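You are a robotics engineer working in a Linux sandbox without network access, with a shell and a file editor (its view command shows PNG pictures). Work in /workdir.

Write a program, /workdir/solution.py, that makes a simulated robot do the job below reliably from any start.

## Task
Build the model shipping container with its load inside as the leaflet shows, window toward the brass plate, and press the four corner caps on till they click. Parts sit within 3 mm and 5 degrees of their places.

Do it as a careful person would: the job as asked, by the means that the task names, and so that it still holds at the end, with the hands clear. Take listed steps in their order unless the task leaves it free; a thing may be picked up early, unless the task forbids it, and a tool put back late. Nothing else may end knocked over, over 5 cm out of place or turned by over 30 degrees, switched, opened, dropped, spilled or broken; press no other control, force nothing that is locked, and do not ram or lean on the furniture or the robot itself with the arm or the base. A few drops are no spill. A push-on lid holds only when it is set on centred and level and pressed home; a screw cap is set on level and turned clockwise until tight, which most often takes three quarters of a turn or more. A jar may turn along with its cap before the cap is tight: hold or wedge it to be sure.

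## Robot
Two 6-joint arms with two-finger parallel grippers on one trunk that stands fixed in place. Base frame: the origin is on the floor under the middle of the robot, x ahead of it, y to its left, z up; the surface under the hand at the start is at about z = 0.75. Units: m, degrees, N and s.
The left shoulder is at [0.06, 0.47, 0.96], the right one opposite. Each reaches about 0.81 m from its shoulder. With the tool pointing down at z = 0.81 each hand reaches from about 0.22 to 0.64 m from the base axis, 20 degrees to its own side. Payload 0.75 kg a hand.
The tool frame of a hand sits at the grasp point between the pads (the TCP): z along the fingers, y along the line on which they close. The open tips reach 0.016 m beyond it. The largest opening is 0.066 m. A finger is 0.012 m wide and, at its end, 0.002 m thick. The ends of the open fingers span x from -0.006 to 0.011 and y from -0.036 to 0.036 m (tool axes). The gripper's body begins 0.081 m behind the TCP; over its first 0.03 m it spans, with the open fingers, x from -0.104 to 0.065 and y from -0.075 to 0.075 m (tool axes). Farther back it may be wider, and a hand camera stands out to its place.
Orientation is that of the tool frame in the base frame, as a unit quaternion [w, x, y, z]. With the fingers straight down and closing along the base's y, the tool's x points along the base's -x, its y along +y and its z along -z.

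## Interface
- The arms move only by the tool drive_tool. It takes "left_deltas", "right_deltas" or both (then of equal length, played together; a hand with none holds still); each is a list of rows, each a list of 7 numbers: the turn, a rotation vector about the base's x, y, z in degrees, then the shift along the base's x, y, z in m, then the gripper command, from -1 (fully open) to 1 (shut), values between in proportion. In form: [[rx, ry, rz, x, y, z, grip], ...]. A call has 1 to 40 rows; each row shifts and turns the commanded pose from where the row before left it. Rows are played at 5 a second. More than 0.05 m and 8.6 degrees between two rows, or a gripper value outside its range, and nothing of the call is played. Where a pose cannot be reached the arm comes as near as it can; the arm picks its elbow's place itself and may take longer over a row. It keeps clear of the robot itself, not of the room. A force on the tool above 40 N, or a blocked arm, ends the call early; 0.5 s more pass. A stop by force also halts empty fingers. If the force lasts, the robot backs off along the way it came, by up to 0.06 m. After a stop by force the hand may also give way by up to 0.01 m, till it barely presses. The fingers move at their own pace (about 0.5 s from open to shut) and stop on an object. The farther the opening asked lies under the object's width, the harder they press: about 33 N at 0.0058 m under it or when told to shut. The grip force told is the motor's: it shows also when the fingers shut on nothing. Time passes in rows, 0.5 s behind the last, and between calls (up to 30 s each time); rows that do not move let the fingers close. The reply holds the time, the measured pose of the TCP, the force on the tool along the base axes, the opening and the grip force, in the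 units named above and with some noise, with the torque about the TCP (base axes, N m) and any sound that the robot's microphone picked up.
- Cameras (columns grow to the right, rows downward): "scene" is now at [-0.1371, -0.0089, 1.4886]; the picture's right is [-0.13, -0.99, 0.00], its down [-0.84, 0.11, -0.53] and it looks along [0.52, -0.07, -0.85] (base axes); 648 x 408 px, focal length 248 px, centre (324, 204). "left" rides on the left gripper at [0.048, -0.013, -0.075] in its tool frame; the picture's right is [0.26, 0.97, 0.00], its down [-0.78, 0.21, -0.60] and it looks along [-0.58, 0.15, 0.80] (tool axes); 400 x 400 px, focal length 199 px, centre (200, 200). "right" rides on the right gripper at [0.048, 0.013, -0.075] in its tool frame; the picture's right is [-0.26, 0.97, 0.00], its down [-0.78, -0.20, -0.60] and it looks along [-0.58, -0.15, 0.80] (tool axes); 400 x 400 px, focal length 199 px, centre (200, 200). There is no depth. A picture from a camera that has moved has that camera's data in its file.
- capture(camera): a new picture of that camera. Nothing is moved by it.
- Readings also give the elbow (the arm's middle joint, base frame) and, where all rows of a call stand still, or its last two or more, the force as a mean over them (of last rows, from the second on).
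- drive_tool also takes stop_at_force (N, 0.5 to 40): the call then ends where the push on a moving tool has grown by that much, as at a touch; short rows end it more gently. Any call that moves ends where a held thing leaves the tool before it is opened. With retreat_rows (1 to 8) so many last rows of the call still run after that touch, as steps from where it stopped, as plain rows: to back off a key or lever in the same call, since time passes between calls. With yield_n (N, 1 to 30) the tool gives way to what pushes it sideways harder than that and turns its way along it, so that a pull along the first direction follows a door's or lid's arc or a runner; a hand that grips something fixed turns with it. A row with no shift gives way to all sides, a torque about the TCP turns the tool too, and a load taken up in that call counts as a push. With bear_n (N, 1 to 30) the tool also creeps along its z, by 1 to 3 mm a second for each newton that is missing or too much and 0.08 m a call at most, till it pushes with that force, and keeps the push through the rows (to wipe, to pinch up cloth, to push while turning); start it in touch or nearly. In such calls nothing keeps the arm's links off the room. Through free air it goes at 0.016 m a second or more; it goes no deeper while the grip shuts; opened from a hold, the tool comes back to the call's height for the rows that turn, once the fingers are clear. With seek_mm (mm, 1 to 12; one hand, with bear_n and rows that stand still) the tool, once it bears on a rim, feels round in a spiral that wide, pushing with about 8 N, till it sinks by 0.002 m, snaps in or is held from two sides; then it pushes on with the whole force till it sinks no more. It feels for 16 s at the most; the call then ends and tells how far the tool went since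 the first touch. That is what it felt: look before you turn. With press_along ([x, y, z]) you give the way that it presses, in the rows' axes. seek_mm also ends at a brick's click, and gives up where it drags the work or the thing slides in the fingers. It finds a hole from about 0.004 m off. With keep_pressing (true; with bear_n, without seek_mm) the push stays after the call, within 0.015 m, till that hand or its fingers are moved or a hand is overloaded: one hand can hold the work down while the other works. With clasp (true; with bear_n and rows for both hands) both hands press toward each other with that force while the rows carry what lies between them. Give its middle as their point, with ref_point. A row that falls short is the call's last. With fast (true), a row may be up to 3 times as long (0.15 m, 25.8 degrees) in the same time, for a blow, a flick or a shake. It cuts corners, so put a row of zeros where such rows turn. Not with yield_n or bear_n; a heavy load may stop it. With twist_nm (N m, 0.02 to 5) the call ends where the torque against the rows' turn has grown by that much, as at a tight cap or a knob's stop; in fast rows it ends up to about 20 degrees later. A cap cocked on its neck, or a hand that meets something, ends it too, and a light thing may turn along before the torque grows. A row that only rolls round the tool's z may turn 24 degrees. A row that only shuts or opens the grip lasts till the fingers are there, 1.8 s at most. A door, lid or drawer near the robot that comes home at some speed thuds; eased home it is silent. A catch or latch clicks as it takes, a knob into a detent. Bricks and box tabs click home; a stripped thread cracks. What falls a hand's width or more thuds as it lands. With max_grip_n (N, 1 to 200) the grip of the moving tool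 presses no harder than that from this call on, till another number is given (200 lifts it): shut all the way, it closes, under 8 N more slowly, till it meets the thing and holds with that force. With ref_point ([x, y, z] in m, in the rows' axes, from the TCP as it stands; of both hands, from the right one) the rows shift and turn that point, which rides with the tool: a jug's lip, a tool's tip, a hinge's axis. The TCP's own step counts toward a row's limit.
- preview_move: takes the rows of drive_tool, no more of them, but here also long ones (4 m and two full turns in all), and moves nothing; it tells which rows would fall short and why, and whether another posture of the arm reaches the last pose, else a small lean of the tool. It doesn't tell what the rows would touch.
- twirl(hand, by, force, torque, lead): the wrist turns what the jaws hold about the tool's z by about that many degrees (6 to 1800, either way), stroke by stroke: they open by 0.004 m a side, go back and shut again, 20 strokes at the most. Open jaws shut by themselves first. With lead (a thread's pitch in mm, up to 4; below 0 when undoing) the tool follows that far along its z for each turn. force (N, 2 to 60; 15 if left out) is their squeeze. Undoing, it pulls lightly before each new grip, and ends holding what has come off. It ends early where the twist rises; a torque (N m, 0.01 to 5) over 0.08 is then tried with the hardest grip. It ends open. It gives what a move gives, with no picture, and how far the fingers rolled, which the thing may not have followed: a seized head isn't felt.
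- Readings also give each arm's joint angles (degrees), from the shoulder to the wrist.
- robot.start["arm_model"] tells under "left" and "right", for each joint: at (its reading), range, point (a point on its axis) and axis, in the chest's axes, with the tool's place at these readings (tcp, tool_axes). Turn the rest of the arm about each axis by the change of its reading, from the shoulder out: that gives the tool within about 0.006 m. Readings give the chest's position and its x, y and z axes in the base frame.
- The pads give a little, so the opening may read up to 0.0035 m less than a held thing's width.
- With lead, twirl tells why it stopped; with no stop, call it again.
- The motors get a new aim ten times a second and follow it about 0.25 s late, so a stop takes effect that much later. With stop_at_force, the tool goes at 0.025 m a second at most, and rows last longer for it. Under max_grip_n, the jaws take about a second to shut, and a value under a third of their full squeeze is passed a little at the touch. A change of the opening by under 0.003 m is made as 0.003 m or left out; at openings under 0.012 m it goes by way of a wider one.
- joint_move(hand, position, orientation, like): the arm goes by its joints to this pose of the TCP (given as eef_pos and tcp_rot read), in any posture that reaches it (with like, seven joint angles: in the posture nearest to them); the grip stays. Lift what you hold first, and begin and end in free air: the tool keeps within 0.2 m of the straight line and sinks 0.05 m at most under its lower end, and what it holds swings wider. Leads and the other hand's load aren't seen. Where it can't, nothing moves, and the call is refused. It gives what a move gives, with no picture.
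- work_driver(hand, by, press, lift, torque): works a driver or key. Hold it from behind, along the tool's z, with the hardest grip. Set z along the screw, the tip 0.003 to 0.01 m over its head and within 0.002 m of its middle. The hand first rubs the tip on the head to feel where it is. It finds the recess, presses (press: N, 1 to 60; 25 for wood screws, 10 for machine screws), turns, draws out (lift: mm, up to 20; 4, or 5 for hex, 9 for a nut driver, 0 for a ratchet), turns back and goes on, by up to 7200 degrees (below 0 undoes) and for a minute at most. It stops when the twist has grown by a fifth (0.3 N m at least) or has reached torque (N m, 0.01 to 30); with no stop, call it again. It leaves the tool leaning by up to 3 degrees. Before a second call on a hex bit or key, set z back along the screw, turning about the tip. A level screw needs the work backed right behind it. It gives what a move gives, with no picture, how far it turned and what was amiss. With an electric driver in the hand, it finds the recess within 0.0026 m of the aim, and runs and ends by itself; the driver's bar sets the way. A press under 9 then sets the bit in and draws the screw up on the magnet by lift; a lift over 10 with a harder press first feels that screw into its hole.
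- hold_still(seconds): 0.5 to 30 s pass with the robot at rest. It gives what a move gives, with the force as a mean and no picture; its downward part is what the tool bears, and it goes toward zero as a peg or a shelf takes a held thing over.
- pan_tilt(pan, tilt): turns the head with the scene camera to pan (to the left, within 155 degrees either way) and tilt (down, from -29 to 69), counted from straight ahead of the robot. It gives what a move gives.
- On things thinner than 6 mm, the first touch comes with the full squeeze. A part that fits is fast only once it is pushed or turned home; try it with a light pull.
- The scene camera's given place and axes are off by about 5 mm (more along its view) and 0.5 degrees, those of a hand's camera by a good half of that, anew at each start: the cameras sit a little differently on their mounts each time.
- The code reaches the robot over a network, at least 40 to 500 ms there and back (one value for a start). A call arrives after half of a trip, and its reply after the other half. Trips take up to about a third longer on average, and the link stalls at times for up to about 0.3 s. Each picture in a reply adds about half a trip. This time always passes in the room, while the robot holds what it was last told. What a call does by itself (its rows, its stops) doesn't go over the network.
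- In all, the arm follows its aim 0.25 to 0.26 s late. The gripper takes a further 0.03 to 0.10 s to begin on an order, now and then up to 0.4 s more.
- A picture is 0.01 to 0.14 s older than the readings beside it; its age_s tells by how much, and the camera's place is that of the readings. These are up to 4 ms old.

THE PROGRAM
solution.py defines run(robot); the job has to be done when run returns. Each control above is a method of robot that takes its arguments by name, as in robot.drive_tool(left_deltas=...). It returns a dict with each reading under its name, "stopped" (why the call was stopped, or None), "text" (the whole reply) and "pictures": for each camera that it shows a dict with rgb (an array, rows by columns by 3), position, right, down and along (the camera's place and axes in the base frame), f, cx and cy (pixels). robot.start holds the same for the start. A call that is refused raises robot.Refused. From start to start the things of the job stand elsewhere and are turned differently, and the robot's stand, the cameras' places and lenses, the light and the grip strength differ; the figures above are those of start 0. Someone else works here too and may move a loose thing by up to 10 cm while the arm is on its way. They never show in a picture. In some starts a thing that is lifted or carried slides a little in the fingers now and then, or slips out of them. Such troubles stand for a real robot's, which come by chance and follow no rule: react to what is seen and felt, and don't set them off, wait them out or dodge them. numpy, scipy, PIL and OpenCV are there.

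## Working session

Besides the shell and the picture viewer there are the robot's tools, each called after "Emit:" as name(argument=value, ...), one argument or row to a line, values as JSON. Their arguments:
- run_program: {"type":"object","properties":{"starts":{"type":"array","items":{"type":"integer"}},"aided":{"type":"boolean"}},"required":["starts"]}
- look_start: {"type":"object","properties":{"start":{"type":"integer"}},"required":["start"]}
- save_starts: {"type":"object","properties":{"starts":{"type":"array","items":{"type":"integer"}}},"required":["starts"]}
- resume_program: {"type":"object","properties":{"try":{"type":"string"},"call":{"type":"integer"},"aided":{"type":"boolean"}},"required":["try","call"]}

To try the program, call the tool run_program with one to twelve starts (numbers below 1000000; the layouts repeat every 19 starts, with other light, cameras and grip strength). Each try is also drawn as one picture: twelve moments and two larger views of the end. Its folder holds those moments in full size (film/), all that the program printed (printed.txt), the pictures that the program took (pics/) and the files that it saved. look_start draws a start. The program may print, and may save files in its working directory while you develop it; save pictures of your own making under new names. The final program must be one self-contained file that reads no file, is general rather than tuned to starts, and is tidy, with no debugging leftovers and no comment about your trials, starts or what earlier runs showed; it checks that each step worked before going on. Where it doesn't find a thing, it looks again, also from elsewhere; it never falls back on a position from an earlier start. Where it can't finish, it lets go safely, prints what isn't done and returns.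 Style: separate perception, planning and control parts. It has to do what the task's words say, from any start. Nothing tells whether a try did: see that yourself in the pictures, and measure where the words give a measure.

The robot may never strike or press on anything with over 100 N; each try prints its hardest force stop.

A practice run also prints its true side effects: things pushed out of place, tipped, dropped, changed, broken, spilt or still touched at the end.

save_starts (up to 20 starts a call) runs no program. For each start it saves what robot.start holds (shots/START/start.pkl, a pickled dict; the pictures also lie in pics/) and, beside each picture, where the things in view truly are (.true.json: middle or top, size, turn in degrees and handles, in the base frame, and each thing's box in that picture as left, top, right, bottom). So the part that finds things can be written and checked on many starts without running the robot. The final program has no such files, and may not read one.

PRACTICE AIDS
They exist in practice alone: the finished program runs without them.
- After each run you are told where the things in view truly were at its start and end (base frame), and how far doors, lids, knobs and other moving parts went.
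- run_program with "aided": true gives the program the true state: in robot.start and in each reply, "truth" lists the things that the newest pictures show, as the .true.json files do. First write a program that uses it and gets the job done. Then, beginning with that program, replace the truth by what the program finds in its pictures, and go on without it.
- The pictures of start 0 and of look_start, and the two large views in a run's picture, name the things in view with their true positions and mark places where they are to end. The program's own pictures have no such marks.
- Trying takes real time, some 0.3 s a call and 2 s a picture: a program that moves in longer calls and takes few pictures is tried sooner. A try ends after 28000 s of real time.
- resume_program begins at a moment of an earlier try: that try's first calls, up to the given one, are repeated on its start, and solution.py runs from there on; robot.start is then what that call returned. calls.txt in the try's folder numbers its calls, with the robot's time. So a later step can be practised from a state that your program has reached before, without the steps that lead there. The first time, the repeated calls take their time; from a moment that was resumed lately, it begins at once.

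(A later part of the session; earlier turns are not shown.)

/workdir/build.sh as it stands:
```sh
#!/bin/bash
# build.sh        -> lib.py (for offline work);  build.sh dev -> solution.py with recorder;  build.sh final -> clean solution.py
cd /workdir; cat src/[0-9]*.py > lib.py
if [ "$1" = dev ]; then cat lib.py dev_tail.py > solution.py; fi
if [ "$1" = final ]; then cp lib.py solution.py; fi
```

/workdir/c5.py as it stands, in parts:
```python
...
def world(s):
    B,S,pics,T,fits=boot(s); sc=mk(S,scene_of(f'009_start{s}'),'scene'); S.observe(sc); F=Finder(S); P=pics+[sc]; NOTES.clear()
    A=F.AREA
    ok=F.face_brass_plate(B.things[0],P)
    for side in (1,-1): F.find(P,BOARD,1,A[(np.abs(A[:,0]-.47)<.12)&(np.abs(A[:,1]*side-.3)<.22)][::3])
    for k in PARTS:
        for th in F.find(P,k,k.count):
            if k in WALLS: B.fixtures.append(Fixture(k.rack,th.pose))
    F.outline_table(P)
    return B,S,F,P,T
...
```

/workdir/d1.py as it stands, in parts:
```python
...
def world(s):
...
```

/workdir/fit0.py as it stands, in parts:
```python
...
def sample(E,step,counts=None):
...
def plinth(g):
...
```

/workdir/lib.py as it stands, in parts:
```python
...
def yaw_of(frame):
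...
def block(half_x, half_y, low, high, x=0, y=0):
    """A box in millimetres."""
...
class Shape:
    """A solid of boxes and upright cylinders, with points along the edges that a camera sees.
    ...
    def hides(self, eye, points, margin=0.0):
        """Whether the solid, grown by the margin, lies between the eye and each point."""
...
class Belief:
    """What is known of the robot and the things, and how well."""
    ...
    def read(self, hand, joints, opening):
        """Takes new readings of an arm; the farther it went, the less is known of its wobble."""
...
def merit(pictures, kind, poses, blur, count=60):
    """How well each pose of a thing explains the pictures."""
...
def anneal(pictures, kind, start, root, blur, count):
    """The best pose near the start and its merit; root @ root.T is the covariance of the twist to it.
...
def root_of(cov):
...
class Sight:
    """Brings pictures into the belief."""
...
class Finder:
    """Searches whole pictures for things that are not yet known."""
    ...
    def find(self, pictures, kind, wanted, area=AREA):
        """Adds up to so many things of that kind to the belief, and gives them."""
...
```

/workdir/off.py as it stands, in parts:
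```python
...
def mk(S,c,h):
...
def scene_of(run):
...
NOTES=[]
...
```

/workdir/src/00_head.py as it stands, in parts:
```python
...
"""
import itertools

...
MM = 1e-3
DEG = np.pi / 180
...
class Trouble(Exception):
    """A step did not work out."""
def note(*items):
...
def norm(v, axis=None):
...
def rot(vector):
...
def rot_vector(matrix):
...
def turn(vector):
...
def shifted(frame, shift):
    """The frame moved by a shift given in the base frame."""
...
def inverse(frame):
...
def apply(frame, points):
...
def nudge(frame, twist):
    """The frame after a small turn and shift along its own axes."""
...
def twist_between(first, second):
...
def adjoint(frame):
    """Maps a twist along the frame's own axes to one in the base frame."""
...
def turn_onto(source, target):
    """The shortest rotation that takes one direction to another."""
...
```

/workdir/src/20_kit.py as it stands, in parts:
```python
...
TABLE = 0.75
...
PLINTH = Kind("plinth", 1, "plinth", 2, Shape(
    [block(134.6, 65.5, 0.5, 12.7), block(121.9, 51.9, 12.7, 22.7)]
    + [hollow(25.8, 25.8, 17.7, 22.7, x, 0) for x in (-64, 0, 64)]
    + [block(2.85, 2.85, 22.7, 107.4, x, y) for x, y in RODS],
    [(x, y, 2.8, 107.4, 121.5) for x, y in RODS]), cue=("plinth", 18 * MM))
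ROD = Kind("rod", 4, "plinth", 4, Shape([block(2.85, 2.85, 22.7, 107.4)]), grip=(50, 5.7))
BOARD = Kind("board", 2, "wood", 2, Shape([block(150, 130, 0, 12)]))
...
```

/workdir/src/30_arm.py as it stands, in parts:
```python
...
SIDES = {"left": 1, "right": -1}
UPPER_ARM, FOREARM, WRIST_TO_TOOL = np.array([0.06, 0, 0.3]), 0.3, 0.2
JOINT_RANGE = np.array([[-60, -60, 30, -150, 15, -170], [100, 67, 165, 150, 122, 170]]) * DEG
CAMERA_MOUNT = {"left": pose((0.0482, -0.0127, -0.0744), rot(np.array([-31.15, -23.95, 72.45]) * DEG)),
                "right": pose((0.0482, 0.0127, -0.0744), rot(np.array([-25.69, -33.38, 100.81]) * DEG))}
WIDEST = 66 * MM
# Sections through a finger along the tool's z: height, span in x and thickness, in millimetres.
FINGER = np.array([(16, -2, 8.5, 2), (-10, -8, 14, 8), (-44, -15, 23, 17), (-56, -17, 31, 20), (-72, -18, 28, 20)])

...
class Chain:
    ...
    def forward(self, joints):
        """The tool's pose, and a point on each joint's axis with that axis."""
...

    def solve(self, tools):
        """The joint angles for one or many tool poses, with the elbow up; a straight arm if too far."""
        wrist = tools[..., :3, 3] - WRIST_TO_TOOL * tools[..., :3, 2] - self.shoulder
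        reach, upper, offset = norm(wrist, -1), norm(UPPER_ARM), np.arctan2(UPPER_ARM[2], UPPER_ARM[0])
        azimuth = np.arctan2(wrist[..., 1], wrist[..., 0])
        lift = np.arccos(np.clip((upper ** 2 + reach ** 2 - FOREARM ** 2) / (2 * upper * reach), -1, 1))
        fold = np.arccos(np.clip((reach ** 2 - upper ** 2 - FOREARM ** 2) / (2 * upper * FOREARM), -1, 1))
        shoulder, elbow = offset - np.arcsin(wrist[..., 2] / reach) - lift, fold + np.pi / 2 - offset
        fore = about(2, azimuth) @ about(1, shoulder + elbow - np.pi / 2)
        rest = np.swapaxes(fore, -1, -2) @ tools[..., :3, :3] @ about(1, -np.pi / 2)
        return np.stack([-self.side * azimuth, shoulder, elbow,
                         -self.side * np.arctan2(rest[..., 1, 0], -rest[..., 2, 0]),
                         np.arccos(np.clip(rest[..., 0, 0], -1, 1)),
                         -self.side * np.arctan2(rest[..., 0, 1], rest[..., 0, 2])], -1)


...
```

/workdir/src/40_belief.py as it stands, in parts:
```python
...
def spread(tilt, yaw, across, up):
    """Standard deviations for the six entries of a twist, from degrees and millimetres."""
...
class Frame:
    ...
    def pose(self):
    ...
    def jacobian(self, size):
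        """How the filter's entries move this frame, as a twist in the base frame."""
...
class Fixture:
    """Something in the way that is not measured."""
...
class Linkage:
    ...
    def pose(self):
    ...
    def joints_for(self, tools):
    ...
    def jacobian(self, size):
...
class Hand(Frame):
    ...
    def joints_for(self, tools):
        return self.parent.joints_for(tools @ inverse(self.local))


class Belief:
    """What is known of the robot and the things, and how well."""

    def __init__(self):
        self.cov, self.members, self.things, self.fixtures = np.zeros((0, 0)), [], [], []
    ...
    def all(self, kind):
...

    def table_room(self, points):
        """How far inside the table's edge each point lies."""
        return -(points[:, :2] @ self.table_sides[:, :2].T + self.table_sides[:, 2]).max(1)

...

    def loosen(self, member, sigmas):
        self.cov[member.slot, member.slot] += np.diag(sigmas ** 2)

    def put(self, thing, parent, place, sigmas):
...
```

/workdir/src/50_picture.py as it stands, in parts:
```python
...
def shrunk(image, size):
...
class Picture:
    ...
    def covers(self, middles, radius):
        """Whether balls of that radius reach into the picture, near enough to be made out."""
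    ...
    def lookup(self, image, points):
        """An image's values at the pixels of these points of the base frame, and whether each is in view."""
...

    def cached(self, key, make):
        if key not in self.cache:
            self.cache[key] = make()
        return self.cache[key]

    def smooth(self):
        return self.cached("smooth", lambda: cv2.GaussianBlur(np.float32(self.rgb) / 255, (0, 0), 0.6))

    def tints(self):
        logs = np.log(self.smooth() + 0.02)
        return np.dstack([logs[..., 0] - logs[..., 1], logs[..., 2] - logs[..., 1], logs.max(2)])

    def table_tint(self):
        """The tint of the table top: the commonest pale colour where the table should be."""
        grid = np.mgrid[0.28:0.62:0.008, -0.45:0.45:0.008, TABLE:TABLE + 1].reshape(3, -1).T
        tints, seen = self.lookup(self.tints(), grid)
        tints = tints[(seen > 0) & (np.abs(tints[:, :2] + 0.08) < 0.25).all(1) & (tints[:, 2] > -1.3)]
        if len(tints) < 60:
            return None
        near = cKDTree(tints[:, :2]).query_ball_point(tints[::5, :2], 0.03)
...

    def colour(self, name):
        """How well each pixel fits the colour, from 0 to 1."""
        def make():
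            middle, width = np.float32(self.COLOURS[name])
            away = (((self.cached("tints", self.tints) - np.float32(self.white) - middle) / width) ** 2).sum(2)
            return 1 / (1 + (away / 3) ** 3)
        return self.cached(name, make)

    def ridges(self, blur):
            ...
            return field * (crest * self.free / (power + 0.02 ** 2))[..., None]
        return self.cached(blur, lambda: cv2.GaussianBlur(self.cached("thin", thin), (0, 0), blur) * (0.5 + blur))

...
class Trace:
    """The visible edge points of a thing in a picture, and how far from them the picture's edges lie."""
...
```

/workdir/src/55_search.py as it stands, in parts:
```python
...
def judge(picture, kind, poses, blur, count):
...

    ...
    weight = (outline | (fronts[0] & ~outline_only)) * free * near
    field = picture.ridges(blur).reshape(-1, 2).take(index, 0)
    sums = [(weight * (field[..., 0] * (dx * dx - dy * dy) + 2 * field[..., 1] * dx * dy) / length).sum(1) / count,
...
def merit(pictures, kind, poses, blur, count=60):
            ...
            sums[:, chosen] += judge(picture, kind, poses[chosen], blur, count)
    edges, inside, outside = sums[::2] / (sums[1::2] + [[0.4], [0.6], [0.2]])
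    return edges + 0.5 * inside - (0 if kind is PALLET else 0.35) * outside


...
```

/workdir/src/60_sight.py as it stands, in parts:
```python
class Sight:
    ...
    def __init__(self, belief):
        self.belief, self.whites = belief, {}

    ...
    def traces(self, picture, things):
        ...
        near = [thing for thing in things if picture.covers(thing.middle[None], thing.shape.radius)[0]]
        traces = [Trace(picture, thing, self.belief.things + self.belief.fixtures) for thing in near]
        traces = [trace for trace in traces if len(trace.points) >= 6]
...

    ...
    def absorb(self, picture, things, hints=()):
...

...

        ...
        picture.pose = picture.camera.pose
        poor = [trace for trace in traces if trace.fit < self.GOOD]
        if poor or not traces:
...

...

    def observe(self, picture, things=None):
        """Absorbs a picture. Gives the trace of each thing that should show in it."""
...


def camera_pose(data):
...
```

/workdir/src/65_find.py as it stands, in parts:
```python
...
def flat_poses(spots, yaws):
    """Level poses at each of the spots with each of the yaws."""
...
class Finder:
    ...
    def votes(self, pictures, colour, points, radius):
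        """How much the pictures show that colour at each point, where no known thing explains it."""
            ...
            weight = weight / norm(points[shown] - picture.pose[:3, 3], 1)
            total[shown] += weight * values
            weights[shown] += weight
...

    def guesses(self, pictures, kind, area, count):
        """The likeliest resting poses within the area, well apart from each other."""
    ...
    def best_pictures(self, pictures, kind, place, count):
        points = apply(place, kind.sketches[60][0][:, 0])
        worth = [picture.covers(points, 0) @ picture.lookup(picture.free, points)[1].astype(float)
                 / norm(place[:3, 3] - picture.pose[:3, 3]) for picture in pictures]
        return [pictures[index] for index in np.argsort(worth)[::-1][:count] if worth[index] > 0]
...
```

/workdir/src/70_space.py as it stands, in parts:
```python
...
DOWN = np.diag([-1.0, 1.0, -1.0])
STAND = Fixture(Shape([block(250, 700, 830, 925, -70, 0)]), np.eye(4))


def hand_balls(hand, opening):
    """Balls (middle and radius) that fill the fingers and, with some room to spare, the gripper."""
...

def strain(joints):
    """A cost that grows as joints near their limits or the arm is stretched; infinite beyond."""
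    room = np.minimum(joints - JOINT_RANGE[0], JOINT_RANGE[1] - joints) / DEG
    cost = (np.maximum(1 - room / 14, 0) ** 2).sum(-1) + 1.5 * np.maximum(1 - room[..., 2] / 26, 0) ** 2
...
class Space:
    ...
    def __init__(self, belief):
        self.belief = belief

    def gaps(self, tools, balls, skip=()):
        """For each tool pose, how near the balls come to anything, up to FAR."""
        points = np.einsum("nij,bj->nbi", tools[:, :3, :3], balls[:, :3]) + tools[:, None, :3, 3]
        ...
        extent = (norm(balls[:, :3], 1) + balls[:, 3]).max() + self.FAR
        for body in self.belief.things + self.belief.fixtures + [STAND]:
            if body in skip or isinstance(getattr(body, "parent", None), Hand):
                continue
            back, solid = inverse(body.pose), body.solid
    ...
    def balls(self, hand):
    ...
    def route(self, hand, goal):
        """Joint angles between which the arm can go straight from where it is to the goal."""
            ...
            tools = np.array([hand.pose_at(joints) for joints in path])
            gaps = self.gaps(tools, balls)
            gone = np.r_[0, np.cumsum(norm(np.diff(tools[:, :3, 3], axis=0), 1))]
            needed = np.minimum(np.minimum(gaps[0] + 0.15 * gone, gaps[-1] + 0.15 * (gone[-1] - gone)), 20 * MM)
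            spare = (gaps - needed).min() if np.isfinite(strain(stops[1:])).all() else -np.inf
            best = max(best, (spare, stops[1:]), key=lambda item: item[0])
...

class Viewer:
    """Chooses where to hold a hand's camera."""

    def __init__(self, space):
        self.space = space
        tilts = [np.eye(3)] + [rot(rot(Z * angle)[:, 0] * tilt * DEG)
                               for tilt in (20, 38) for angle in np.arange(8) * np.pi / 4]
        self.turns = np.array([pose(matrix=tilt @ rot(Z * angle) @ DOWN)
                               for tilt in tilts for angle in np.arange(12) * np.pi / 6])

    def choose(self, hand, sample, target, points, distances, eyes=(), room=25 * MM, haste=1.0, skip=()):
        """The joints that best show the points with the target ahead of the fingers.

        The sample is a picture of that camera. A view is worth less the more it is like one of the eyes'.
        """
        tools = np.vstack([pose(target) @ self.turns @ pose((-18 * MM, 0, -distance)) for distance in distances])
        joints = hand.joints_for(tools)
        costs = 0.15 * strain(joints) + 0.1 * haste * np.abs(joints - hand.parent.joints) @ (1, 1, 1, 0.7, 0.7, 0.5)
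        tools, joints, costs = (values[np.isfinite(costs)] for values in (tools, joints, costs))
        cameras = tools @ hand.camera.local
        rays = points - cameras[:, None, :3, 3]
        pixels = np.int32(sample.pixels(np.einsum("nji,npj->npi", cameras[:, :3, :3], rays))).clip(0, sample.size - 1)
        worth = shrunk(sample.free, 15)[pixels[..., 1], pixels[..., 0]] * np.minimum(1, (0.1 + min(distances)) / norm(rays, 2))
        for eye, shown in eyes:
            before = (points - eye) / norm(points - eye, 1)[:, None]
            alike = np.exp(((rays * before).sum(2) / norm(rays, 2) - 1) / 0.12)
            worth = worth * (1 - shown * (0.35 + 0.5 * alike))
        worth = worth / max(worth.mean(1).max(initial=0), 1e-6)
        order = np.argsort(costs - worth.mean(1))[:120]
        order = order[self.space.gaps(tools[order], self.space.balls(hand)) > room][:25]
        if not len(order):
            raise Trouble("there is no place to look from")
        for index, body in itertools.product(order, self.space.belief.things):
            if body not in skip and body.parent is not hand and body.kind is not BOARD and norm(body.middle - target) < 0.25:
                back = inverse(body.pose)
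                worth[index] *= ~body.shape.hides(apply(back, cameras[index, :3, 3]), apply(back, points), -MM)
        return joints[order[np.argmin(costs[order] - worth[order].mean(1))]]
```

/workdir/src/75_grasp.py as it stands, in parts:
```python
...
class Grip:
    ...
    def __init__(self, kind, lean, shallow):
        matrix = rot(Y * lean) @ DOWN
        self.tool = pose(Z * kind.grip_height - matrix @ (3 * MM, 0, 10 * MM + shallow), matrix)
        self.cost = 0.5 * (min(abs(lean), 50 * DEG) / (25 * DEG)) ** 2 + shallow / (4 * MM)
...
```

```bash
cd /workdir && python d7.py $(ls runs | tail -1)
```

```text
joint 0.004 rows all
     : 0.13 -0.37|  0.09: 0.52 -0.54|  0.04:-0.17 -0.43| -0.07:-0.18 -0.08| -0.30: 0.39 -0.04|
     : 0.13 -0.03|  0.02: 0.54 -0.42|  0.01:-0.17 -0.25|      :-0.18      | -0.01: 0.37  0.05|
     : 0.13 -0.07|  0.01: 0.55 -0.46|  0.03:-0.14 -0.15|      :-0.18 -0.01|      : 0.37  0.14|
-0.01: 0.12 -0.10|  0.01: 0.55 -0.45|  0.03:-0.11 -0.12|  0.02:-0.16 -0.03|  0.04: 0.41  0.17|
-0.01: 0.12 -0.14|  0.01: 0.57 -0.48|  0.02:-0.09 -0.41|      :-0.16 -0.05| -0.01: 0.41 -0.04|
     : 0.12 -0.11| -0.03: 0.53 -0.40|  0.09:      -0.52|      :-0.16 -0.05| -0.08: 0.32 -0.17|
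     : 0.12 -0.36|  0.02: 0.56 -0.80| -0.01:-0.01 -0.43|      :-0.16 -0.08|  0.01: 0.34  0.09|
     : 0.12  0.25|  0.04: 0.60 -0.30| -0.04:-0.05 -0.31| -0.01:-0.17  0.14| -0.03: 0.30 -0.03|
joint 0.02 rows all
 0.01: 0.15 -0.14|  0.02: 0.63 -0.25|  0.01:-0.02  0.07| -0.05:-0.20 -0.01|  0.01: 0.33  0.22|
     : 0.13 -0.39|  0.01: 0.62 -0.64|      :-0.04 -0.42|      :-0.22 -0.11| -0.01: 0.30  0.01|
-0.01: 0.15 -0.10|      : 0.65 -0.68|  0.02:      -0.14|      :-0.20 -0.03|      : 0.32  0.23|
     : 0.13 -0.15|  0.01: 0.64 -0.55|      :-0.02 -0.37|      :-0.22 -0.02| -0.01: 0.30      |
     : 0.14  0.30| -0.03: 0.62  0.20|  0.06: 0.05  0.64|      :-0.21  0.20|  0.03: 0.34  0.41|
     : 0.12 -0.03|  0.01: 0.61 -0.25|      : 0.04  0.44|      :-0.23  0.02| -0.01: 0.32  0.48|
-0.01: 0.14 -0.02|      : 0.64 -0.04|  0.02: 0.07  0.12|      :-0.21  0.04|      : 0.34  0.14|
     : 0.12  0.34| -0.01: 0.61 -0.45|  0.03: 0.09 -0.61|      :-0.23  0.18| -0.04: 0.28 -0.25|
joint 0.1 rows all
-0.12: 0.09  0.42|  0.06: 0.77  0.34| -0.06: 0.13  0.27|  0.03:-0.10  0.18|      : 0.37  0.08|
 0.01:      -0.29| -0.02: 0.65 -0.40|  0.13: 0.15 -0.62| -0.02:-0.22 -0.13| -0.25: 0.03 -0.24|
     : 0.10  0.28|  0.01: 0.76  0.27|      : 0.26  0.52|      :-0.12  0.06| -0.01: 0.12  0.27|
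-0.02:-0.02  0.16|  0.03: 0.69 -0.73|  0.18: 0.34 -1.01|  0.02:-0.20  0.05| -0.12:-0.10 -0.40|
 0.01: 0.09 -0.20|  0.01: 0.80  0.20| -0.01: 0.43  0.68|      :-0.10 -0.08|  0.02: 0.02  0.43|
-0.01:-0.02 -0.23|  0.02: 0.71  0.12| -0.01: 0.32 -0.19|      :-0.20 -0.12| -0.01:-0.09 -0.16|
 0.01: 0.09 -0.50| -0.01: 0.81  0.80|  0.01: 0.43  0.83|      :-0.10 -0.21|      : 0.01  0.22|
     :-0.01 -0.18|      : 0.71 -0.30|      : 0.33 -0.17|      :-0.20 -0.09|      :-0.09  0.04|
joint ramp4 rows 
     :-0.02  0.24|      : 0.71 -0.27|      : 0.33 -0.31|      :-0.20  0.09|      :-0.19 -0.12|
 0.02:      -0.53|      : 0.71 -0.64|  0.19: 0.53 -0.89| -0.02:-0.22 -0.22| -0.02:-0.31 -0.39|
     :       0.23|      : 0.71  0.15|      : 0.53  0.17|      :-0.22  0.07|      :-0.41  0.02|
-0.02:-0.03  0.39|  0.01: 0.72  0.92| -0.02: 0.50  1.61|  0.11:-0.11  0.14|  0.80: 0.29  0.80|
-0.01:-0.04  0.37|      : 0.72  0.40| -0.02: 0.48  0.65|  0.02:-0.09  0.16| -0.02: 0.18  0.32|
     :-0.04  0.21|      : 0.71      |      : 0.47  0.29|      :-0.09  0.06|      : 0.08  0.24|
     :-0.04  0.29|      : 0.71  0.27|      : 0.47 -0.11|      :-0.09  0.08|      :-0.02 -0.27|
     :-0.04 -0.16|      : 0.71  0.23|      : 0.47  0.19|      :-0.09 -0.05|      :-0.12 -0.01|
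     :-0.04 -0.33|  0.02: 0.73 -0.24| -0.03: 0.44 -0.52| -0.01:-0.10 -0.14|  0.04:-0.18 -0.29|
-0.01:-0.05  0.01|      : 0.73 -0.37|  0.02: 0.45 -0.30|      :-0.11 -0.02|      :-0.28 -0.07|
 0.01:-0.04 -0.22|      : 0.74  0.49|      : 0.45  0.64|      :-0.11 -0.07|  0.38:       0.21|
-0.01:-0.05 -0.30|      : 0.74 -0.61|      : 0.45 -0.36|  0.01:-0.10 -0.18|      :-0.10  0.02|
 0.01:-0.04  0.23|  0.01: 0.74  0.04|      : 0.46  0.11| -0.01:-0.11  0.08| -0.01:       0.06|
-0.01:-0.05 -0.12|  0.01: 0.75  0.40| -0.01: 0.44  0.99|      :-0.12 -0.07|      : 0.09  0.56|
 0.01:-0.05  0.08|      : 0.75 -0.16| -0.02: 0.43  0.56|      :-0.12 -0.01|      : 0.19  0.48|
-0.01:-0.05  0.33|  0.01: 0.75  0.82| -0.01: 0.42  1.50|      :-0.12  0.12|      : 0.29  0.77|
 0.01:-0.05  0.03|  0.02: 0.76  0.45| -0.05: 0.37  0.91|      :-0.12  0.02|  0.03: 0.42  0.45|
-0.01:-0.06 -0.13| -0.04: 0.72  0.05|  0.06: 0.43  0.41|  0.01:-0.11 -0.03| -0.41: 0.11  0.26|
     :-0.06 -0.74|  0.01: 0.72  0.61| -0.02: 0.41  1.02|  0.01:-0.10 -0.35|  0.16: 0.37  0.43|
 0.01:-0.06 -0.02|  0.01: 0.73  0.23| -0.02: 0.39  0.92| -0.04:-0.14 -0.03|  0.01: 0.48  0.60|
 0.01:-0.05 -0.22|  0.02: 0.76  0.32| -0.09: 0.29  1.15|      :-0.14 -0.11|  0.06: 0.63  0.68|
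 0.01:-0.05 -0.21|  0.03: 0.78 -0.61| -0.06: 0.23 -0.19|  0.01:-0.13 -0.10| -0.53: 0.20  0.14|
     :-0.04  0.22| -0.03: 0.76  0.30|  0.04: 0.27  0.97|      :-0.13  0.07|  0.02: 0.32  0.59|
-0.01:-0.05 -0.01|  0.04: 0.79  0.92| -0.08: 0.19  1.53|  0.02:-0.11 -0.04|  0.18: 0.60  0.71|
```

```bash
cd /workdir
cat > d8.py <<'EOF'
from d1 import *
import resource
for s in range(12):
    B=Belief(); S=Sight(B); F=Finder(S); sc=mk(S,scene_of(f'009_start{s}'),'scene'); t0=time.time(); NOTES.clear()
    A=F.AREA; out=[]
    for side in (1,-1): out+=F.find([sc],BOARD,1,A[(np.abs(A[:,0]-.47)<.14)&(np.abs(A[:,1]*side-.3)<.24)][::3])
    t1=time.time()
    pl=F.find([sc],PLINTH,1,A[(np.abs(A[:,0]-.48)<.18)&(np.abs(A[:,1])<.3)][::3])
    W=world(s)
    print(s,[(round(n[2],2),round(n[3],2)) for n in NOTES],[(b.middle-w.middle)[:2]*1000 for b,w in zip(out+pl,W.all(BOARD)+W.all(PLINTH))],[round(yaw_of(w.pose)/DEG) for w in W.all(BOARD)],'%.1f %.1f'%(t1-t0,time.time()-t1))
import c5; c5.world(3); print(resource.getrusage(0).ru_maxrss/1000)
EOF
python d8.py
```

```text
0 [(np.float64(0.52), np.float64(0.77)), (np.float64(0.53), np.float64(0.87)), (np.float64(0.4), np.float64(0.84)), (np.float64(0.39), np.float64(0.84)), (np.float64(0.39), np.float64(0.84)), (np.float64(0.26), np.float64(0.37))] [array([4.89, 2.24]), array([-3.2 , -1.76])] [0, 0] 0.2 0.2
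1 [(np.float64(0.58), np.float64(0.83)), (np.float64(0.38), np.float64(0.4)), (np.float64(0.36), np.float64(0.43)), (np.float64(0.36), np.float64(0.55)), (np.float64(0.33), np.float64(0.39)), (np.float64(0.44), np.float64(0.89)), (np.float64(0.43), np.float64(0.9)), (np.float64(0.39), np.float64(0.64)), (np.float64(0.27), np.float64(0.39))] [array([3.34, 6.39])] [0, 0] 0.2 0.1
2 [(np.float64(0.52), np.float64(0.74)), (np.float64(0.59), np.float64(0.75)), (np.float64(0.44), np.float64(0.86)), (np.float64(0.44), np.float64(0.86)), (np.float64(0.43), np.float64(0.86)), (np.float64(0.3), np.float64(0.42))] [array([12.29, -8.17]), array([18.71, -3.51])] [8, 1] 0.2 0.2
3 [(np.float64(0.57), np.float64(0.89)), (np.float64(0.44), np.float64(0.34)), (np.float64(0.42), np.float64(0.57)), (np.float64(0.39), np.float64(0.38)), (np.float64(0.38), np.float64(0.36)), (np.float64(0.43), np.float64(0.85)), (np.float64(0.36), np.float64(0.49)), (np.float64(0.31), np.float64(0.49)), (np.float64(0.28), np.float64(0.35))] [array([-5.01, -9.77])] [0, 176] 0.2 0.2
4 [(np.float64(0.58), np.float64(0.85)), (np.float64(0.58), np.float64(0.86)), (np.float64(0.45), np.float64(0.87))] [array([-3.95,  1.05]), array([2.22, 3.45]), array([-1.22,  2.99])] [176, 0] 0.2 0.1
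5 [(np.float64(0.49), np.float64(0.51)), (np.float64(0.54), np.float64(0.88)), (np.float64(0.4), np.float64(0.58)), (np.float64(0.39), np.float64(0.87)), (np.float64(0.34), np.float64(0.43)), (np.float64(0.33), np.float64(0.46))] [array([-81.38, -10.21]), array([10.22, -7.41])] [178, 2] 0.2 0.1
6 [(np.float64(0.53), np.float64(0.65)), (np.float64(0.49), np.float64(0.35)), (np.float64(0.45), np.float64(0.57)), (np.float64(0.4), np.float64(0.83)), (np.float64(0.39), np.float64(0.8)), (np.float64(0.36), np.float64(0.58)), (np.float64(0.34), np.float64(0.51))] [array([6.41, 8.33]), array([-46.23,   8.69])] [0, -180] 0.2 0.1
7 [(np.float64(0.5), np.float64(0.74)), (np.float64(0.57), np.float64(0.89)), (np.float64(0.41), np.float64(0.7)), (np.float64(0.4), np.float64(0.84)), (np.float64(0.35), np.float64(0.59)), (np.float64(0.3), np.float64(0.58))] [array([-3.5 , -6.88]), array([-3.07, -7.26])] [-5, 0] 0.2 0.2
8 [(np.float64(0.51), np.float64(0.47)), (np.float64(0.58), np.float64(0.87)), (np.float64(0.42), np.float64(0.84)), (np.float64(0.42), np.float64(0.76)), (np.float64(0.42), np.float64(0.83)), (np.float64(0.36), np.float64(0.56))] [array([-80.87,   3.5 ]), array([-10.18,   7.57])] [2, 0] 0.2 0.1
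9 [(np.float64(0.52), np.float64(0.67)), (np.float64(0.5), np.float64(0.8)), (np.float64(0.44), np.float64(0.85)), (np.float64(0.38), np.float64(0.62)), (np.float64(0.36), np.float64(0.58)), (np.float64(0.26), np.float64(0.4))] [array([14.82, -0.02]), array([15.36, -2.65])] [0, -180] 0.2 0.1
10 [(np.float64(0.5), np.float64(0.61)), (np.float64(0.58), np.float64(0.83)), (np.float64(0.45), np.float64(0.85)), (np.float64(0.44), np.float64(0.85)), (np.float64(0.42), np.float64(0.86)), (np.float64(0.24), np.float64(0.34))] [array([-18.  ,   5.63]), array([-12.11,   9.39])] [-1, 2] 0.2 0.2
11 [(np.float64(0.5), np.float64(0.78)), (np.float64(0.49), np.float64(0.5)), (np.float64(0.39), np.float64(0.77)), (np.float64(0.38), np.float64(0.79)), (np.float64(0.32), np.float64(0.63)), (np.float64(0.22), np.float64(0.33))] [array([16.06,  3.72]), array([-71.61, -25.52])] [0, 1] 0.2 0.1
450.516
```

```bash
cd /workdir && python - <<'EOF'
import re
def sub(path,a,b,n=1):
    s=open(path).read(); assert s.count(a)>=1,(path,a); open(path,'w').write(s.replace(a,b) if n==0 else s.replace(a,b,n))
P='src/50_picture.py'
sub(P,'''        if key not in self.cache:
            self.cache[key] = make()
        return self.cache[key]

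    def smooth(self):
        return self.cached("smooth", lambda: cv2.GaussianBlur(np.float32(self.rgb) / 255, (0, 0), 0.6))

    def tints(self):
''','''        """An image that is made once and kept in whole hundredths."""
        if key not in self.cache:
            self.cache[key] = np.int8(np.rint(100 * make()).clip(-127, 127))
        return self.cache[key]

    @functools.lru_cache(maxsize=2)
    def smooth(self):
        return cv2.GaussianBlur(np.float32(self.rgb) / 255, (0, 0), 0.6)

    @functools.lru_cache(maxsize=2)
    def tints(self):
''')
sub(P,'"""How well each pixel fits the colour, from 0 to 1."""','"""How well each pixel fits the colour, from 0 to 100."""')
sub(P,'self.cached("tints", self.tints)','self.tints()')
sub(P,'''        return self.cached(blur, lambda: cv2.GaussianBlur(self.cached("thin", thin), (0, 0), blur) * (0.5 + blur))''',
'''
        def blurred():
            return cv2.GaussianBlur(np.float32(self.cached("thin", thin)), (0, 0), blur) * (0.5 + blur) / 100
        return self.cached(blur, blurred)''')
sub(P,'logs[..., 2] - logs[..., 1], logs.max(2)])','logs[..., 2] - logs[..., 1],\n                          np.maximum(np.maximum(logs[..., 0], logs[..., 1]), logs[..., 2])])')
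sub(P,'''            away = (((self.tints() - np.float32(self.white) - middle) / width) ** 2).sum(2)
            return 1 / (1 + (away / 3) ** 3)''','''            away = ((self.tints() - np.float32(self.white + middle)) / width) ** 2 @ np.float32([1, 1, 1]) / 3
            return 1 / (1 + away * away * away)''')
sub('src/00_head.py','import itertools','import functools\nimport itertools')
Q='src/55_search.py'
sub(Q,'reshape(-1, 2).take(index, 0)','reshape(-1, 2).take(index, 0).astype(np.float32)')
sub(Q,'sums[::2] / (sums[1::2]','sums[::2] / 100 / (sums[1::2]')
sub('src/65_find.py','total[shown] += weight * values','total[shown] += weight * values / 100')
EOF
./build.sh; cat > d8.py <<'EOF'
import resource,c5,time
for s in (3,):
    t=time.time(); B=c5.world(s)[0]; print(len(B.things),time.time()-t,resource.getrusage(0).ru_maxrss/1000)
EOF
python d8.py; cp -r tmp/world0.pkl /tmp/w0.pkl; python c5.py 0 3 5 8
```

```text
23 12.138355255126953 198.24
START 0 time 12.4 ('brass', np.float64(7.644798642585903)) yaw -96 [-96.0] [array([0.47, 0.25]), array([ 0.48, -0.35])]
    table edge [0.255]
    windo 0.87/0.60 d3 missing []
    tilted [('long wall', 3), ('pallet', 20)] truth [('pallet', 19)]
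START 3 time 10.9 ('brass', np.float64(0.8168029055131641)) yaw -85 [-85.0] [array([0.43, 0.15]), array([ 0.42, -0.44])]
    table edge [0.21]
     missing []
    tilted [('cap', 106)] truth []
START 5 time 11.5 ('brass', np.float64(6.763356650573506)) yaw -18 [-19.0] [array([0.43, 0.14]), array([ 0.43, -0.45])]
    table edge [0.207]
    board 0.67/0.36 | board 0.67/0.35 | board 0.64/0.53 | long  0.98/0.89 d11 | windo 0.82/0.74 d10 | bin 0.98/0.93 d8 | post 0.83/0.91 d8 | post 0.81/0.87 d8 | post 0.70/0.87 d9 | post 0.66/0.88 d8 | door 0.85/0.91 d8 | marbl 0.61/0.95 d9 | palle 0.96/0.94 d7 missing []
    tilted [('long wall', 2), ('drum', 90), ('cap', 180)] truth [('drum', 90)]
START 8 time 11.2 ('brass', np.float64(10.39390296312295)) yaw 14 [14.0] [array([0.47, 0.25]), array([ 0.48, -0.35])]
    table edge [0.26]
     missing []
    tilted [('drum', 90), ('cap', 90)] truth [('drum', 91)]
```

```bash
cd /workdir && cat > ed.py <<'EOF'
def sub(path,a,b,n=1):
    path='/workdir/src/'+path if '/' not in path and path[0].isdigit() else path
    s=open(path).read(); assert s.count(a)>=1,(path,a); assert n!=1 or s.count(a)==1,('many',path,a)
    open(path,'w').write(s.replace(a,b))
EOF
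python - <<'EOF'
from ed import sub
sub('30_arm.py','''    def solve(self, tools):''','''    def jacobian(self, joints):
        """How each joint turns the tool and shifts the TCP, along the base's axes."""
        tool, points, axes = self.forward(joints)
        return np.c_[axes, np.cross(axes, tool[:3, 3] - points)].T

    def fit(self, joints, tool):
        """The joint angles that agree best with two rounded readings: of the joints and of the tool's pose."""
        first, weights = self.tool(joints), np.array([1, 1, 1, 17, 17, 17])
        error = np.r_[rot_vector(tool @ inverse(first)), (tool - first)[:3, 3]] * weights
        rows = self.jacobian(joints) * weights[:, None]
        return joints + np.linalg.solve(rows.T @ rows + np.eye(6), rows.T @ error)

    def solve(self, tools):''')
sub('30_arm.py','''WIDEST = 66 * MM
''','''WIDEST = 66 * MM
PADS = np.array([3, 0, 10]) * MM
''')
open('src/30_arm.py','a').write('''

@functools.lru_cache(maxsize=None)
def gripper_shape(opening):
    """The gripper as the other arm meets and sees it, at an opening in whole millimetres."""
    return Shape([block(9, opening / 2 + 7, -25, 16, 3), block(20, opening / 2 + 18, -70, -25, 4),
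                  block(20, 75, -105, -70, 2), block(86, 28, -130, -70, -18)], [(0, 0, 42, -240, -105)])


FOREARM_SHAPE = Shape(cylinders=[(0, 0, 38, 0, 330)])
''')
sub('40_belief.py','''        return self.parent.joints_for(tools @ inverse(self.local))
''','''        return self.parent.joints_for(tools @ inverse(self.local))

    def limbs(self):
        elbow, wrist = self.parent.chain.forward(self.parent.joints + self.parent.errors[:6])[1][2:4]
        return [Fixture(gripper_shape(round(self.opening / MM)), self.pose),
                Fixture(FOREARM_SHAPE, pose(wrist, turn_onto(Z, elbow - wrist)))]
''')
sub('40_belief.py','''    def table_room(self''','''    def other(self, hand):
        return next(other for other in self.hands.values() if other is not hand)

    def held(self, hand):
        return next((thing for thing in self.things if thing.parent is hand), None)

    def bodies(self, hand=None):
        """All things and fixtures, and the arm that this hand may meet."""
        return self.things + self.fixtures + (self.other(hand).limbs() if hand else [])

    def table_room(self''')
sub('40_belief.py','''    def loosen(self, member, sigmas):
        self.cov[member.slot, member.slot] += np.diag(sigmas ** 2)
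''','''    def loosen(self, member, sigmas, axes=None):
        """Adds doubt along the member's own axes, or along those of a pose in the base frame."""
        root = np.diag(sigmas) if axes is None else adjoint(inverse(member.pose) @ axes) * sigmas
        self.cov[member.slot, member.slot] += root @ root.T
''')
sub('50_picture.py','''    def cached(self, key, make):''','''    def shows(self, points):
        return self.covers(points, 0) * self.lookup(self.free, points)[1].astype(float)

    def cached(self, key, make):''')
sub('65_find.py','''        worth = [picture.covers(points, 0) @ picture.lookup(picture.free, points)[1].astype(float)
                 / norm(place[:3, 3] - picture.pose[:3, 3]) for picture in pictures]''','''        worth = [picture.shows(points).sum() / norm(place[:3, 3] - picture.pose[:3, 3]) for picture in pictures]''')
sub('65_find.py','''    def guesses(self, pictures''','''    def plinth(self, scene):
        """The pose of the plinth in a picture of the whole table, or None."""
        spots = np.mgrid[0.3:0.68:0.008, -0.32:0.27:0.008, TABLE:TABLE + 1].reshape(3, -1).T
        poses = flat_poses(spots, np.arange(0, 180, 6) * DEG)
        start = poses[merit([scene], PLINTH, poses, 2.5).argmax()]
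        place, worth = anneal([scene], PLINTH, start, np.diag(spread(0, 3, 5, 0)), 2.5, 100)
        note("plinth", worth, place[:2, 3], yaw_of(place) / DEG)
        return place if worth > 0.3 else None

    def wood_middle(self, scene, plinth, side):
        """The middle of the wood that shows on one side of the plinth."""
        points = self.AREA[(self.AREA[:, 1] - plinth.middle[1]) * side > 0.08]
        points = points[(np.abs(points[:, 0] - plinth.middle[0]) < 0.2) & (np.abs(points[:, 1] - plinth.middle[1]) < 0.5)]
        weights = self.votes([scene], "wood", points, 0) ** 2 + 1e-3
        return weights @ points / weights.sum()

    def guesses(self, pictures''')
sub('60_sight.py','self.belief.things + self.belief.fixtures) for thing in near]','bodies) for thing in near]')
sub('60_sight.py','''        traces = [Trace(''','''        bodies = self.belief.bodies(picture.hand)
        traces = [Trace(''')
sub('60_sight.py','''self.belief, self.whites = belief, {}''','''self.belief, self.whites, self.bar = belief, {}, self.GOOD''')
sub('60_sight.py','trace.fit < self.GOOD]','trace.fit < self.bar]')
sub('60_sight.py','''    def observe(self, picture, things=None):''','''    def has_moved(self, picture, thing, sigmas, axes):
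        """Whether the picture is explained better if the thing has moved by about that much."""
        doubt, root = self.belief.doubt(thing, picture.camera), adjoint(inverse(thing.pose) @ axes) * sigmas
        _, near = anneal([picture], thing.kind, thing.pose, root_of(doubt), 2.5, 80)
        _, far = anneal([picture], thing.kind, thing.pose, root_of(doubt + root @ root.T), 6, 300)
        note("moved?", thing.kind.name, near, far)
        return far > near + 0.06

    def observe(self, picture, things=None):''')

S='70_space.py'
sub(S,'''STAND = Fixture(Shape([block(250, 700, 830, 925, -70, 0)]), np.eye(4))
''','''STAND = Fixture(Shape([block(250, 700, 830, 925, -70, 0)]), np.eye(4))
UNSEEN = Fixture(Shape([block(300, 700, 0, 130, 480, 0)]), pose(Z * TABLE))
LEAFLET = Shape([block(60, 220, 0, 250, 280, 0)])
''')
sub(S,'''def strain(joints):
    """A cost that grows as joints near their limits or the arm is stretched; infinite beyond."""
    room = np.minimum(joints - JOINT_RANGE[0], JOINT_RANGE[1] - joints) / DEG''','''def strain(joints, slack=0):
    """A cost that grows as joints near their limits or the arm is stretched; infinite beyond the slack."""
    room = (np.minimum(joints - JOINT_RANGE[0], JOINT_RANGE[1] - joints) + slack) / DEG''')
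sub(S,'''        self.belief = belief

    def gaps(self, tools, balls, skip=()):
        """For each tool pose, how near the balls come to anything, up to FAR."""''','''        self.belief, self.zones = belief, [STAND]

    def gaps(self, tools, balls, skip=(), hand=None):
        """For each tool pose, how near the balls come to anything, up to FAR; given a hand, to the other arm too."""''')
sub(S,'''        for body in self.belief.things + self.belief.fixtures + [STAND]:
            if body in skip or isinstance(getattr(body, "parent", None), Hand):
                continue''','''        for body in self.belief.bodies(hand) + self.zones:
            if body in skip or body is self.belief.held(hand or self):
                continue''')
sub(S,'''            if body in skip or body is self.belief.held(hand or self):
                continue''','''            if body in skip or (hand and body is self.belief.held(hand)):
                continue''')
sub(S,'gaps = self.gaps(tools, balls)','gaps = self.gaps(tools, balls, hand=hand)')
sub(S,'np.isfinite(strain(stops[1:]))','np.isfinite(strain(stops[1:], 4 * DEG))')
s=open('src/'+S).read(); s=s[:s.index('class Viewer')]+'''class Viewer:
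    """Chooses where to hold a hand's camera."""

    def __init__(self, space):
        self.space, self.belief = space, space.belief
        tilts = [np.eye(3)] + [rot(rot(Z * angle)[:, 0] * tilt * DEG)
                               for tilt in (20, 38, 55) for angle in np.arange(8) * np.pi / 4]
        self.turns = np.array([pose(matrix=tilt @ rot(Z * angle) @ DOWN)
                               for tilt in tilts for angle in np.arange(12) * np.pi / 6])

    def choose(self, sample, target, points, distances, earlier=(), facing=None, haste=1.0):
        """The joints that best show the points, with the target at one of the distances ahead of the fingers.

        The sample is a picture of the hand's camera. A view is worth less the more it is like an earlier
        picture, and the less it looks along the direction given as facing.
        """
        hand = sample.hand
        tools = np.vstack([pose(target) @ self.turns @ pose((0.29 * distance - 26 * MM, 0, -distance))
                           for distance in distances])
        joints = hand.joints_for(tools)
        costs = 0.15 * strain(joints) + 0.1 * haste * np.abs(joints - hand.parent.joints) @ (1, 1, 1, 0.7, 0.7, 0.5)
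        apart = (tools - self.belief.other(hand).pose)[:, 1] @ (0, 0, -WRIST_TO_TOOL, 1) * hand.parent.chain.side
        tools, joints, costs = (values[np.isfinite(costs) & (apart > 0.12)] for values in (tools, joints, costs))
        cameras = tools @ hand.camera.local
        rays = points - cameras[:, None, :3, 3]
        pixels = np.int32(sample.pixels(np.einsum("nji,npj->npi", cameras[:, :3, :3], rays))).clip(0, sample.size - 1)
        lengths = norm(rays, 2)
        worth = shrunk(sample.free, 15)[pixels[..., 1], pixels[..., 0]] * np.minimum(1, (0.1 + min(distances)) / lengths)
        if facing is not None:
            worth = worth * (0.25 + np.abs(rays @ facing) / lengths)
        for picture in earlier:
            before = points - picture.pose[:3, 3]
            alike = np.exp(((rays * before).sum(2) / lengths / norm(before, 1) - 1) / 0.12)
            worth = worth * (1 - picture.shows(points) * (0.35 + 0.5 * alike))
        order = np.argsort(costs - worth.mean(1) / worth.mean(1).max(initial=1e-6))[:300]
        order = order[self.space.gaps(tools[order], self.space.balls(hand), hand=hand) > 28 * MM][:25]
        if not len(order):
            raise Trouble("there is no place to look from")
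        for body in self.belief.bodies(hand):
            back = inverse(body.pose)
            if norm(apply(back, target) - body.shape.middle) < 0.2 + body.shape.radius:
                for index in order:
                    worth[index] *= ~body.shape.hides(apply(back, cameras[index, :3, 3]), apply(back, points), -1.5 * MM)
        worth = worth[order].mean(1)
        return joints[order[np.argmin(costs[order] - worth / max(worth.max(), 1e-6))]]
'''
open('src/'+S,'w').write(s)
sub('75_grasp.py','matrix @ (3 * MM, 0, 10 * MM + shallow)','matrix @ (PADS + Z * shallow)')
sub('20_kit.py','grip=(50, 5.7))','grip=(44, 5.7))')
EOF
cat > src/80_move.py <<'EOF'


# ======================================================================================
# Control: the link to the robot, and moving one arm
# ======================================================================================

class Link:
    """Calls the robot and hands its readings on to the belief."""

    def __init__(self, robot, belief):
        self.robot, self.belief, self.clicks = robot, belief, 0
        self.lenses, self.offsets = dict(robot.start["pictures"]), {name: [] for name in SIDES}
        self.read(robot.start)

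    def call(self, control, **arguments):
        try:
            reply = getattr(self.robot, control)(**arguments)
        except self.robot.Refused as refusal:
            raise Trouble(f"{control} was refused ({refusal})") from None
        self.clicks += "click" in reply["text"].lower()
        if "left_eef_pos" in reply:
            self.read(reply)
        return reply

    def read(self, reply):
        for name, hand in self.belief.hands.items():
            matrix = Rotation.from_quat(np.roll(reply[f"{name}_tcp_rot"], -1)).as_matrix()
            joints = np.delete(reply[f"{name}_joint angles"], 2) * DEG
            joints = hand.parent.chain.fit(joints, pose(reply[f"{name}_eef_pos"], matrix))
            self.belief.read(hand, joints, reply[f"{name}_gripper_width"])

    def capture(self, name):
        """A picture. A hand camera's place tells whether the arm has crept since its last reading."""
        data = self.lenses[name] = self.call("capture", camera=name)["pictures"][name]
        if name in SIDES:
            hand, tool = self.belief.hands[name], camera_pose(data) @ inverse(CAMERA_MOUNT[name])
            read = hand.parent.chain.tool(hand.parent.joints)
            self.offsets[name].append(np.r_[twist_between(tool, read)[:3], (read - tool)[:3, 3]])
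            offset = np.median(self.offsets[name], 0)
            tool = shifted(tool @ turn(offset[:3]), offset[3:])
            self.belief.read(hand, hand.parent.chain.solve(tool), hand.opening)
        return data


def eased(rows):
    """Shares of a way that takes so many rows at full speed, with a gentle start and end."""
    count = np.arange(int(np.ceil(rows)) + 2) + 0.5
    speeds = np.minimum(np.minimum(count, count[::-1]) / 2, 1)
    return np.cumsum(speeds) / speeds.sum()


class Arm:
    """Moves one arm. A joint trails its command by a lag that depends on which way it turns."""

    LAGS = np.array([[-0.16, 0.35, 0.12, -0.2, -0.25, -0.2], [0.16, 2.05, 0.8, 0.22, 0.25, 0.2]]) * DEG
    SCATTER = np.array([0.05, 0.12, 0.15, 0.1, 0.12, 0.1]) * DEG
    STIFFNESS = np.array([58, 260, 240, 80, 90, 9])
    CHOICES = np.array(list(itertools.product((0, 1), repeat=6))[1:])

    def __init__(self, link, space, hand):
        self.link, self.space, self.hand, self.chain = link, space, hand, hand.parent.chain
        self.lags, self.aim, self.grip = self.LAGS.copy(), None, -1.0
        self.home = self.chain.solve(pose((0.36, 0.5 * self.chain.side, 1.05), DOWN))

    @property
    def joints(self):
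        return self.hand.parent.joints

    def jump(self, joints):
        """Goes by the robot's own joint move, after which the command is known exactly."""
        self.aim = joints - self.lags.mean(0)
        tool = self.chain.tool(self.aim)
        self.link.call("joint_move", hand=self.hand.name, position=tool[:3, 3].tolist(),
                       orientation=np.roll(Rotation.from_matrix(tool[:3, :3]).as_quat(), 1).tolist(),
                       like=np.insert(self.aim / DEG, 2, 0).tolist())

    def rows_to(self, start, end):
        first, second = self.chain.tool(start), self.chain.tool(end)
        turned, shift = rot_vector(second @ inverse(first)) / DEG, (second - first)[:3, 3]
        if norm(turned) < 8.4 and norm(shift) < 0.049:
            return [np.r_[turned, shift, self.grip].tolist()]
        return self.rows_to(start, (start + end) / 2) + self.rows_to((start + end) / 2, end)

    def command(self, aims):
        """Plays commanded joint angles, one to a row."""
        rows = [row for start, end in zip([self.aim, *aims], aims) for row in self.rows_to(start, end)]
        self.aim = aims[-1]
        for first in range(0, len(rows), 40):
            stop = self.link.call("drive_tool", **{f"{self.hand.name}_deltas": rows[first:first + 40]})["stopped"]
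            if stop:
                with contextlib.suppress(Trouble):
                    self.jump(self.joints)
                raise Trouble(f"the {self.hand.name} arm was stopped ({stop})")

    def bend(self, force):
        """How far the commands must lead the joints for the tool to exert that force."""
        return force @ self.chain.jacobian(self.joints)[3:] / self.STIFFNESS

    def follow(self, path, force=None, relax=True):
        """Takes the joints along a path. Give a force (or zeros) wherever the tool may touch something."""
        steps = np.diff([self.joints, *path], axis=0)
        ways = np.clip(steps / (0.004 * DEG), -1, 1) * (np.abs(steps).sum(0) > 0.02 * DEG)
        middle, half = self.lags.mean(0), (self.lags[1] - self.lags[0]) / 2
        lead = 0 if force is None else self.bend(force)
        aims = path - middle + ways * half + lead
        self.command([self.joints - middle + 0.7 * (ways[0] * half + lead), *aims, aims[-1], aims[-1]]
                     + [path[-1] - middle] * relax)
        if force is None:
            way = ways[-1] * (np.abs(steps[-3:].sum(0)) > 0.08 * DEG)
            gains = np.array([(way == 1) * 0.4 + (way == -1) * 0.15, (way == -1) * 0.4 + (way == 1) * 0.15])
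            self.lags += gains * np.clip(self.joints - path[-1], -0.5 * DEG, 0.5 * DEG)
            self.lags = self.LAGS + np.clip(self.lags - self.LAGS, -0.35 * np.ptp(self.LAGS, axis=0),
                                            0.35 * np.ptp(self.LAGS, axis=0))

    def relax(self):
        self.command([self.joints - self.lags.mean(0)] * 2)

    def travel(self, goal):
        """Goes to these joint angles, around whatever is in the way."""
        path = [self.joints]
        for stop in self.space.route(self.hand, goal):
            tools = [self.chain.tool(joints) for joints in np.linspace(path[-1], stop, 5)]
            twists = np.array([twist_between(first, second) for first, second in zip(tools, tools[1:])])
            rows = 4 * max(norm(twists[:, :3], 1).max() / (7.5 * DEG), norm(twists[:, 3:], 1).max() / (40 * MM))
            if rows > 0.02:
                path += list(path[-1] + eased(rows)[:, None] * (stop - path[-1]))
        if len(path) > 1:
            self.follow(np.array(path[1:]))

    def park(self):
        if norm(self.joints - self.home) > 8 * DEG:
            self.travel(self.home)

    def line(self, tool, stride):
        start = self.hand.pose
        twist = twist_between(start, tool)
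        shares = eased(max(norm(twist[3:]) / stride, norm(twist[:3]) / (4 * DEG)))
        path = self.hand.joints_for(np.array([nudge(start, twist * share) for share in shares]))
        if not np.isfinite(strain(path, 6 * DEG)).all():
            raise Trouble(f"the {self.hand.name} arm does not reach")
        return path

    def straight(self, tool, stride=12 * MM, force=None):
        self.follow(self.line(tool, stride), force)

    def trim(self, goal, local, tolerances, force=None):
        """One small move of a frame that rides on the tool, by those joints whose scatter is worth it."""
        now = self.hand.pose @ local
        error = twist_between(now, goal) / tolerances
        rows = adjoint(inverse(pose(now[:3, 3] - self.hand.pose[:3, 3], now[:3, :3]))) @ self.chain.jacobian(self.joints)
        rows = rows / tolerances[:, None] * self.CHOICES[:, None]
        across = rows.transpose(0, 2, 1)
        steps = np.linalg.solve(across @ rows + np.eye(6) / (3 * DEG) ** 2, (across @ error)[..., None])
        costs = ((error - (rows @ steps)[..., 0]) ** 2).sum(1) + ((rows * self.SCATTER) ** 2).sum((1, 2))
        self.follow(self.joints + steps[costs.argmin()].T, force)

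    def settle(self, goal, local, tolerances, tries):
        """Brings a frame that rides on the tool within the tolerances of the goal, if so many moves do it."""
        for _ in range(tries):
            error = np.abs(twist_between(self.hand.pose @ local, goal))
            if (error < tolerances).all():
                break
            if norm(error[3:]) > 5 * MM or norm(error[:3]) > 2.5 * DEG:
                self.straight(goal @ inverse(local), 8 * MM)
            else:
                self.trim(goal, local, tolerances)
        note("settled", _, twist_between(goal, self.hand.pose @ local) / spread(1, 1, 1, 1))

    def open(self, width):
        if abs(self.hand.opening - width) > 1.5 * MM or self.grip == 1:
            self.grip = max(1 - 2 * float(width) / WIDEST, -1.0)
            self.command([self.aim] * 2)

    def shut(self):
        self.grip = 1.0
        self.command([self.aim] * 3)

    def holds(self, kind):
        return max(kind.width - 4.5 * MM, kind.width / 2) < self.hand.opening < kind.width + 2 * MM
EOF
sed -i 's/^import functools/import contextlib\nimport functools/' src/00_head.py
```

```text
(no output)
```

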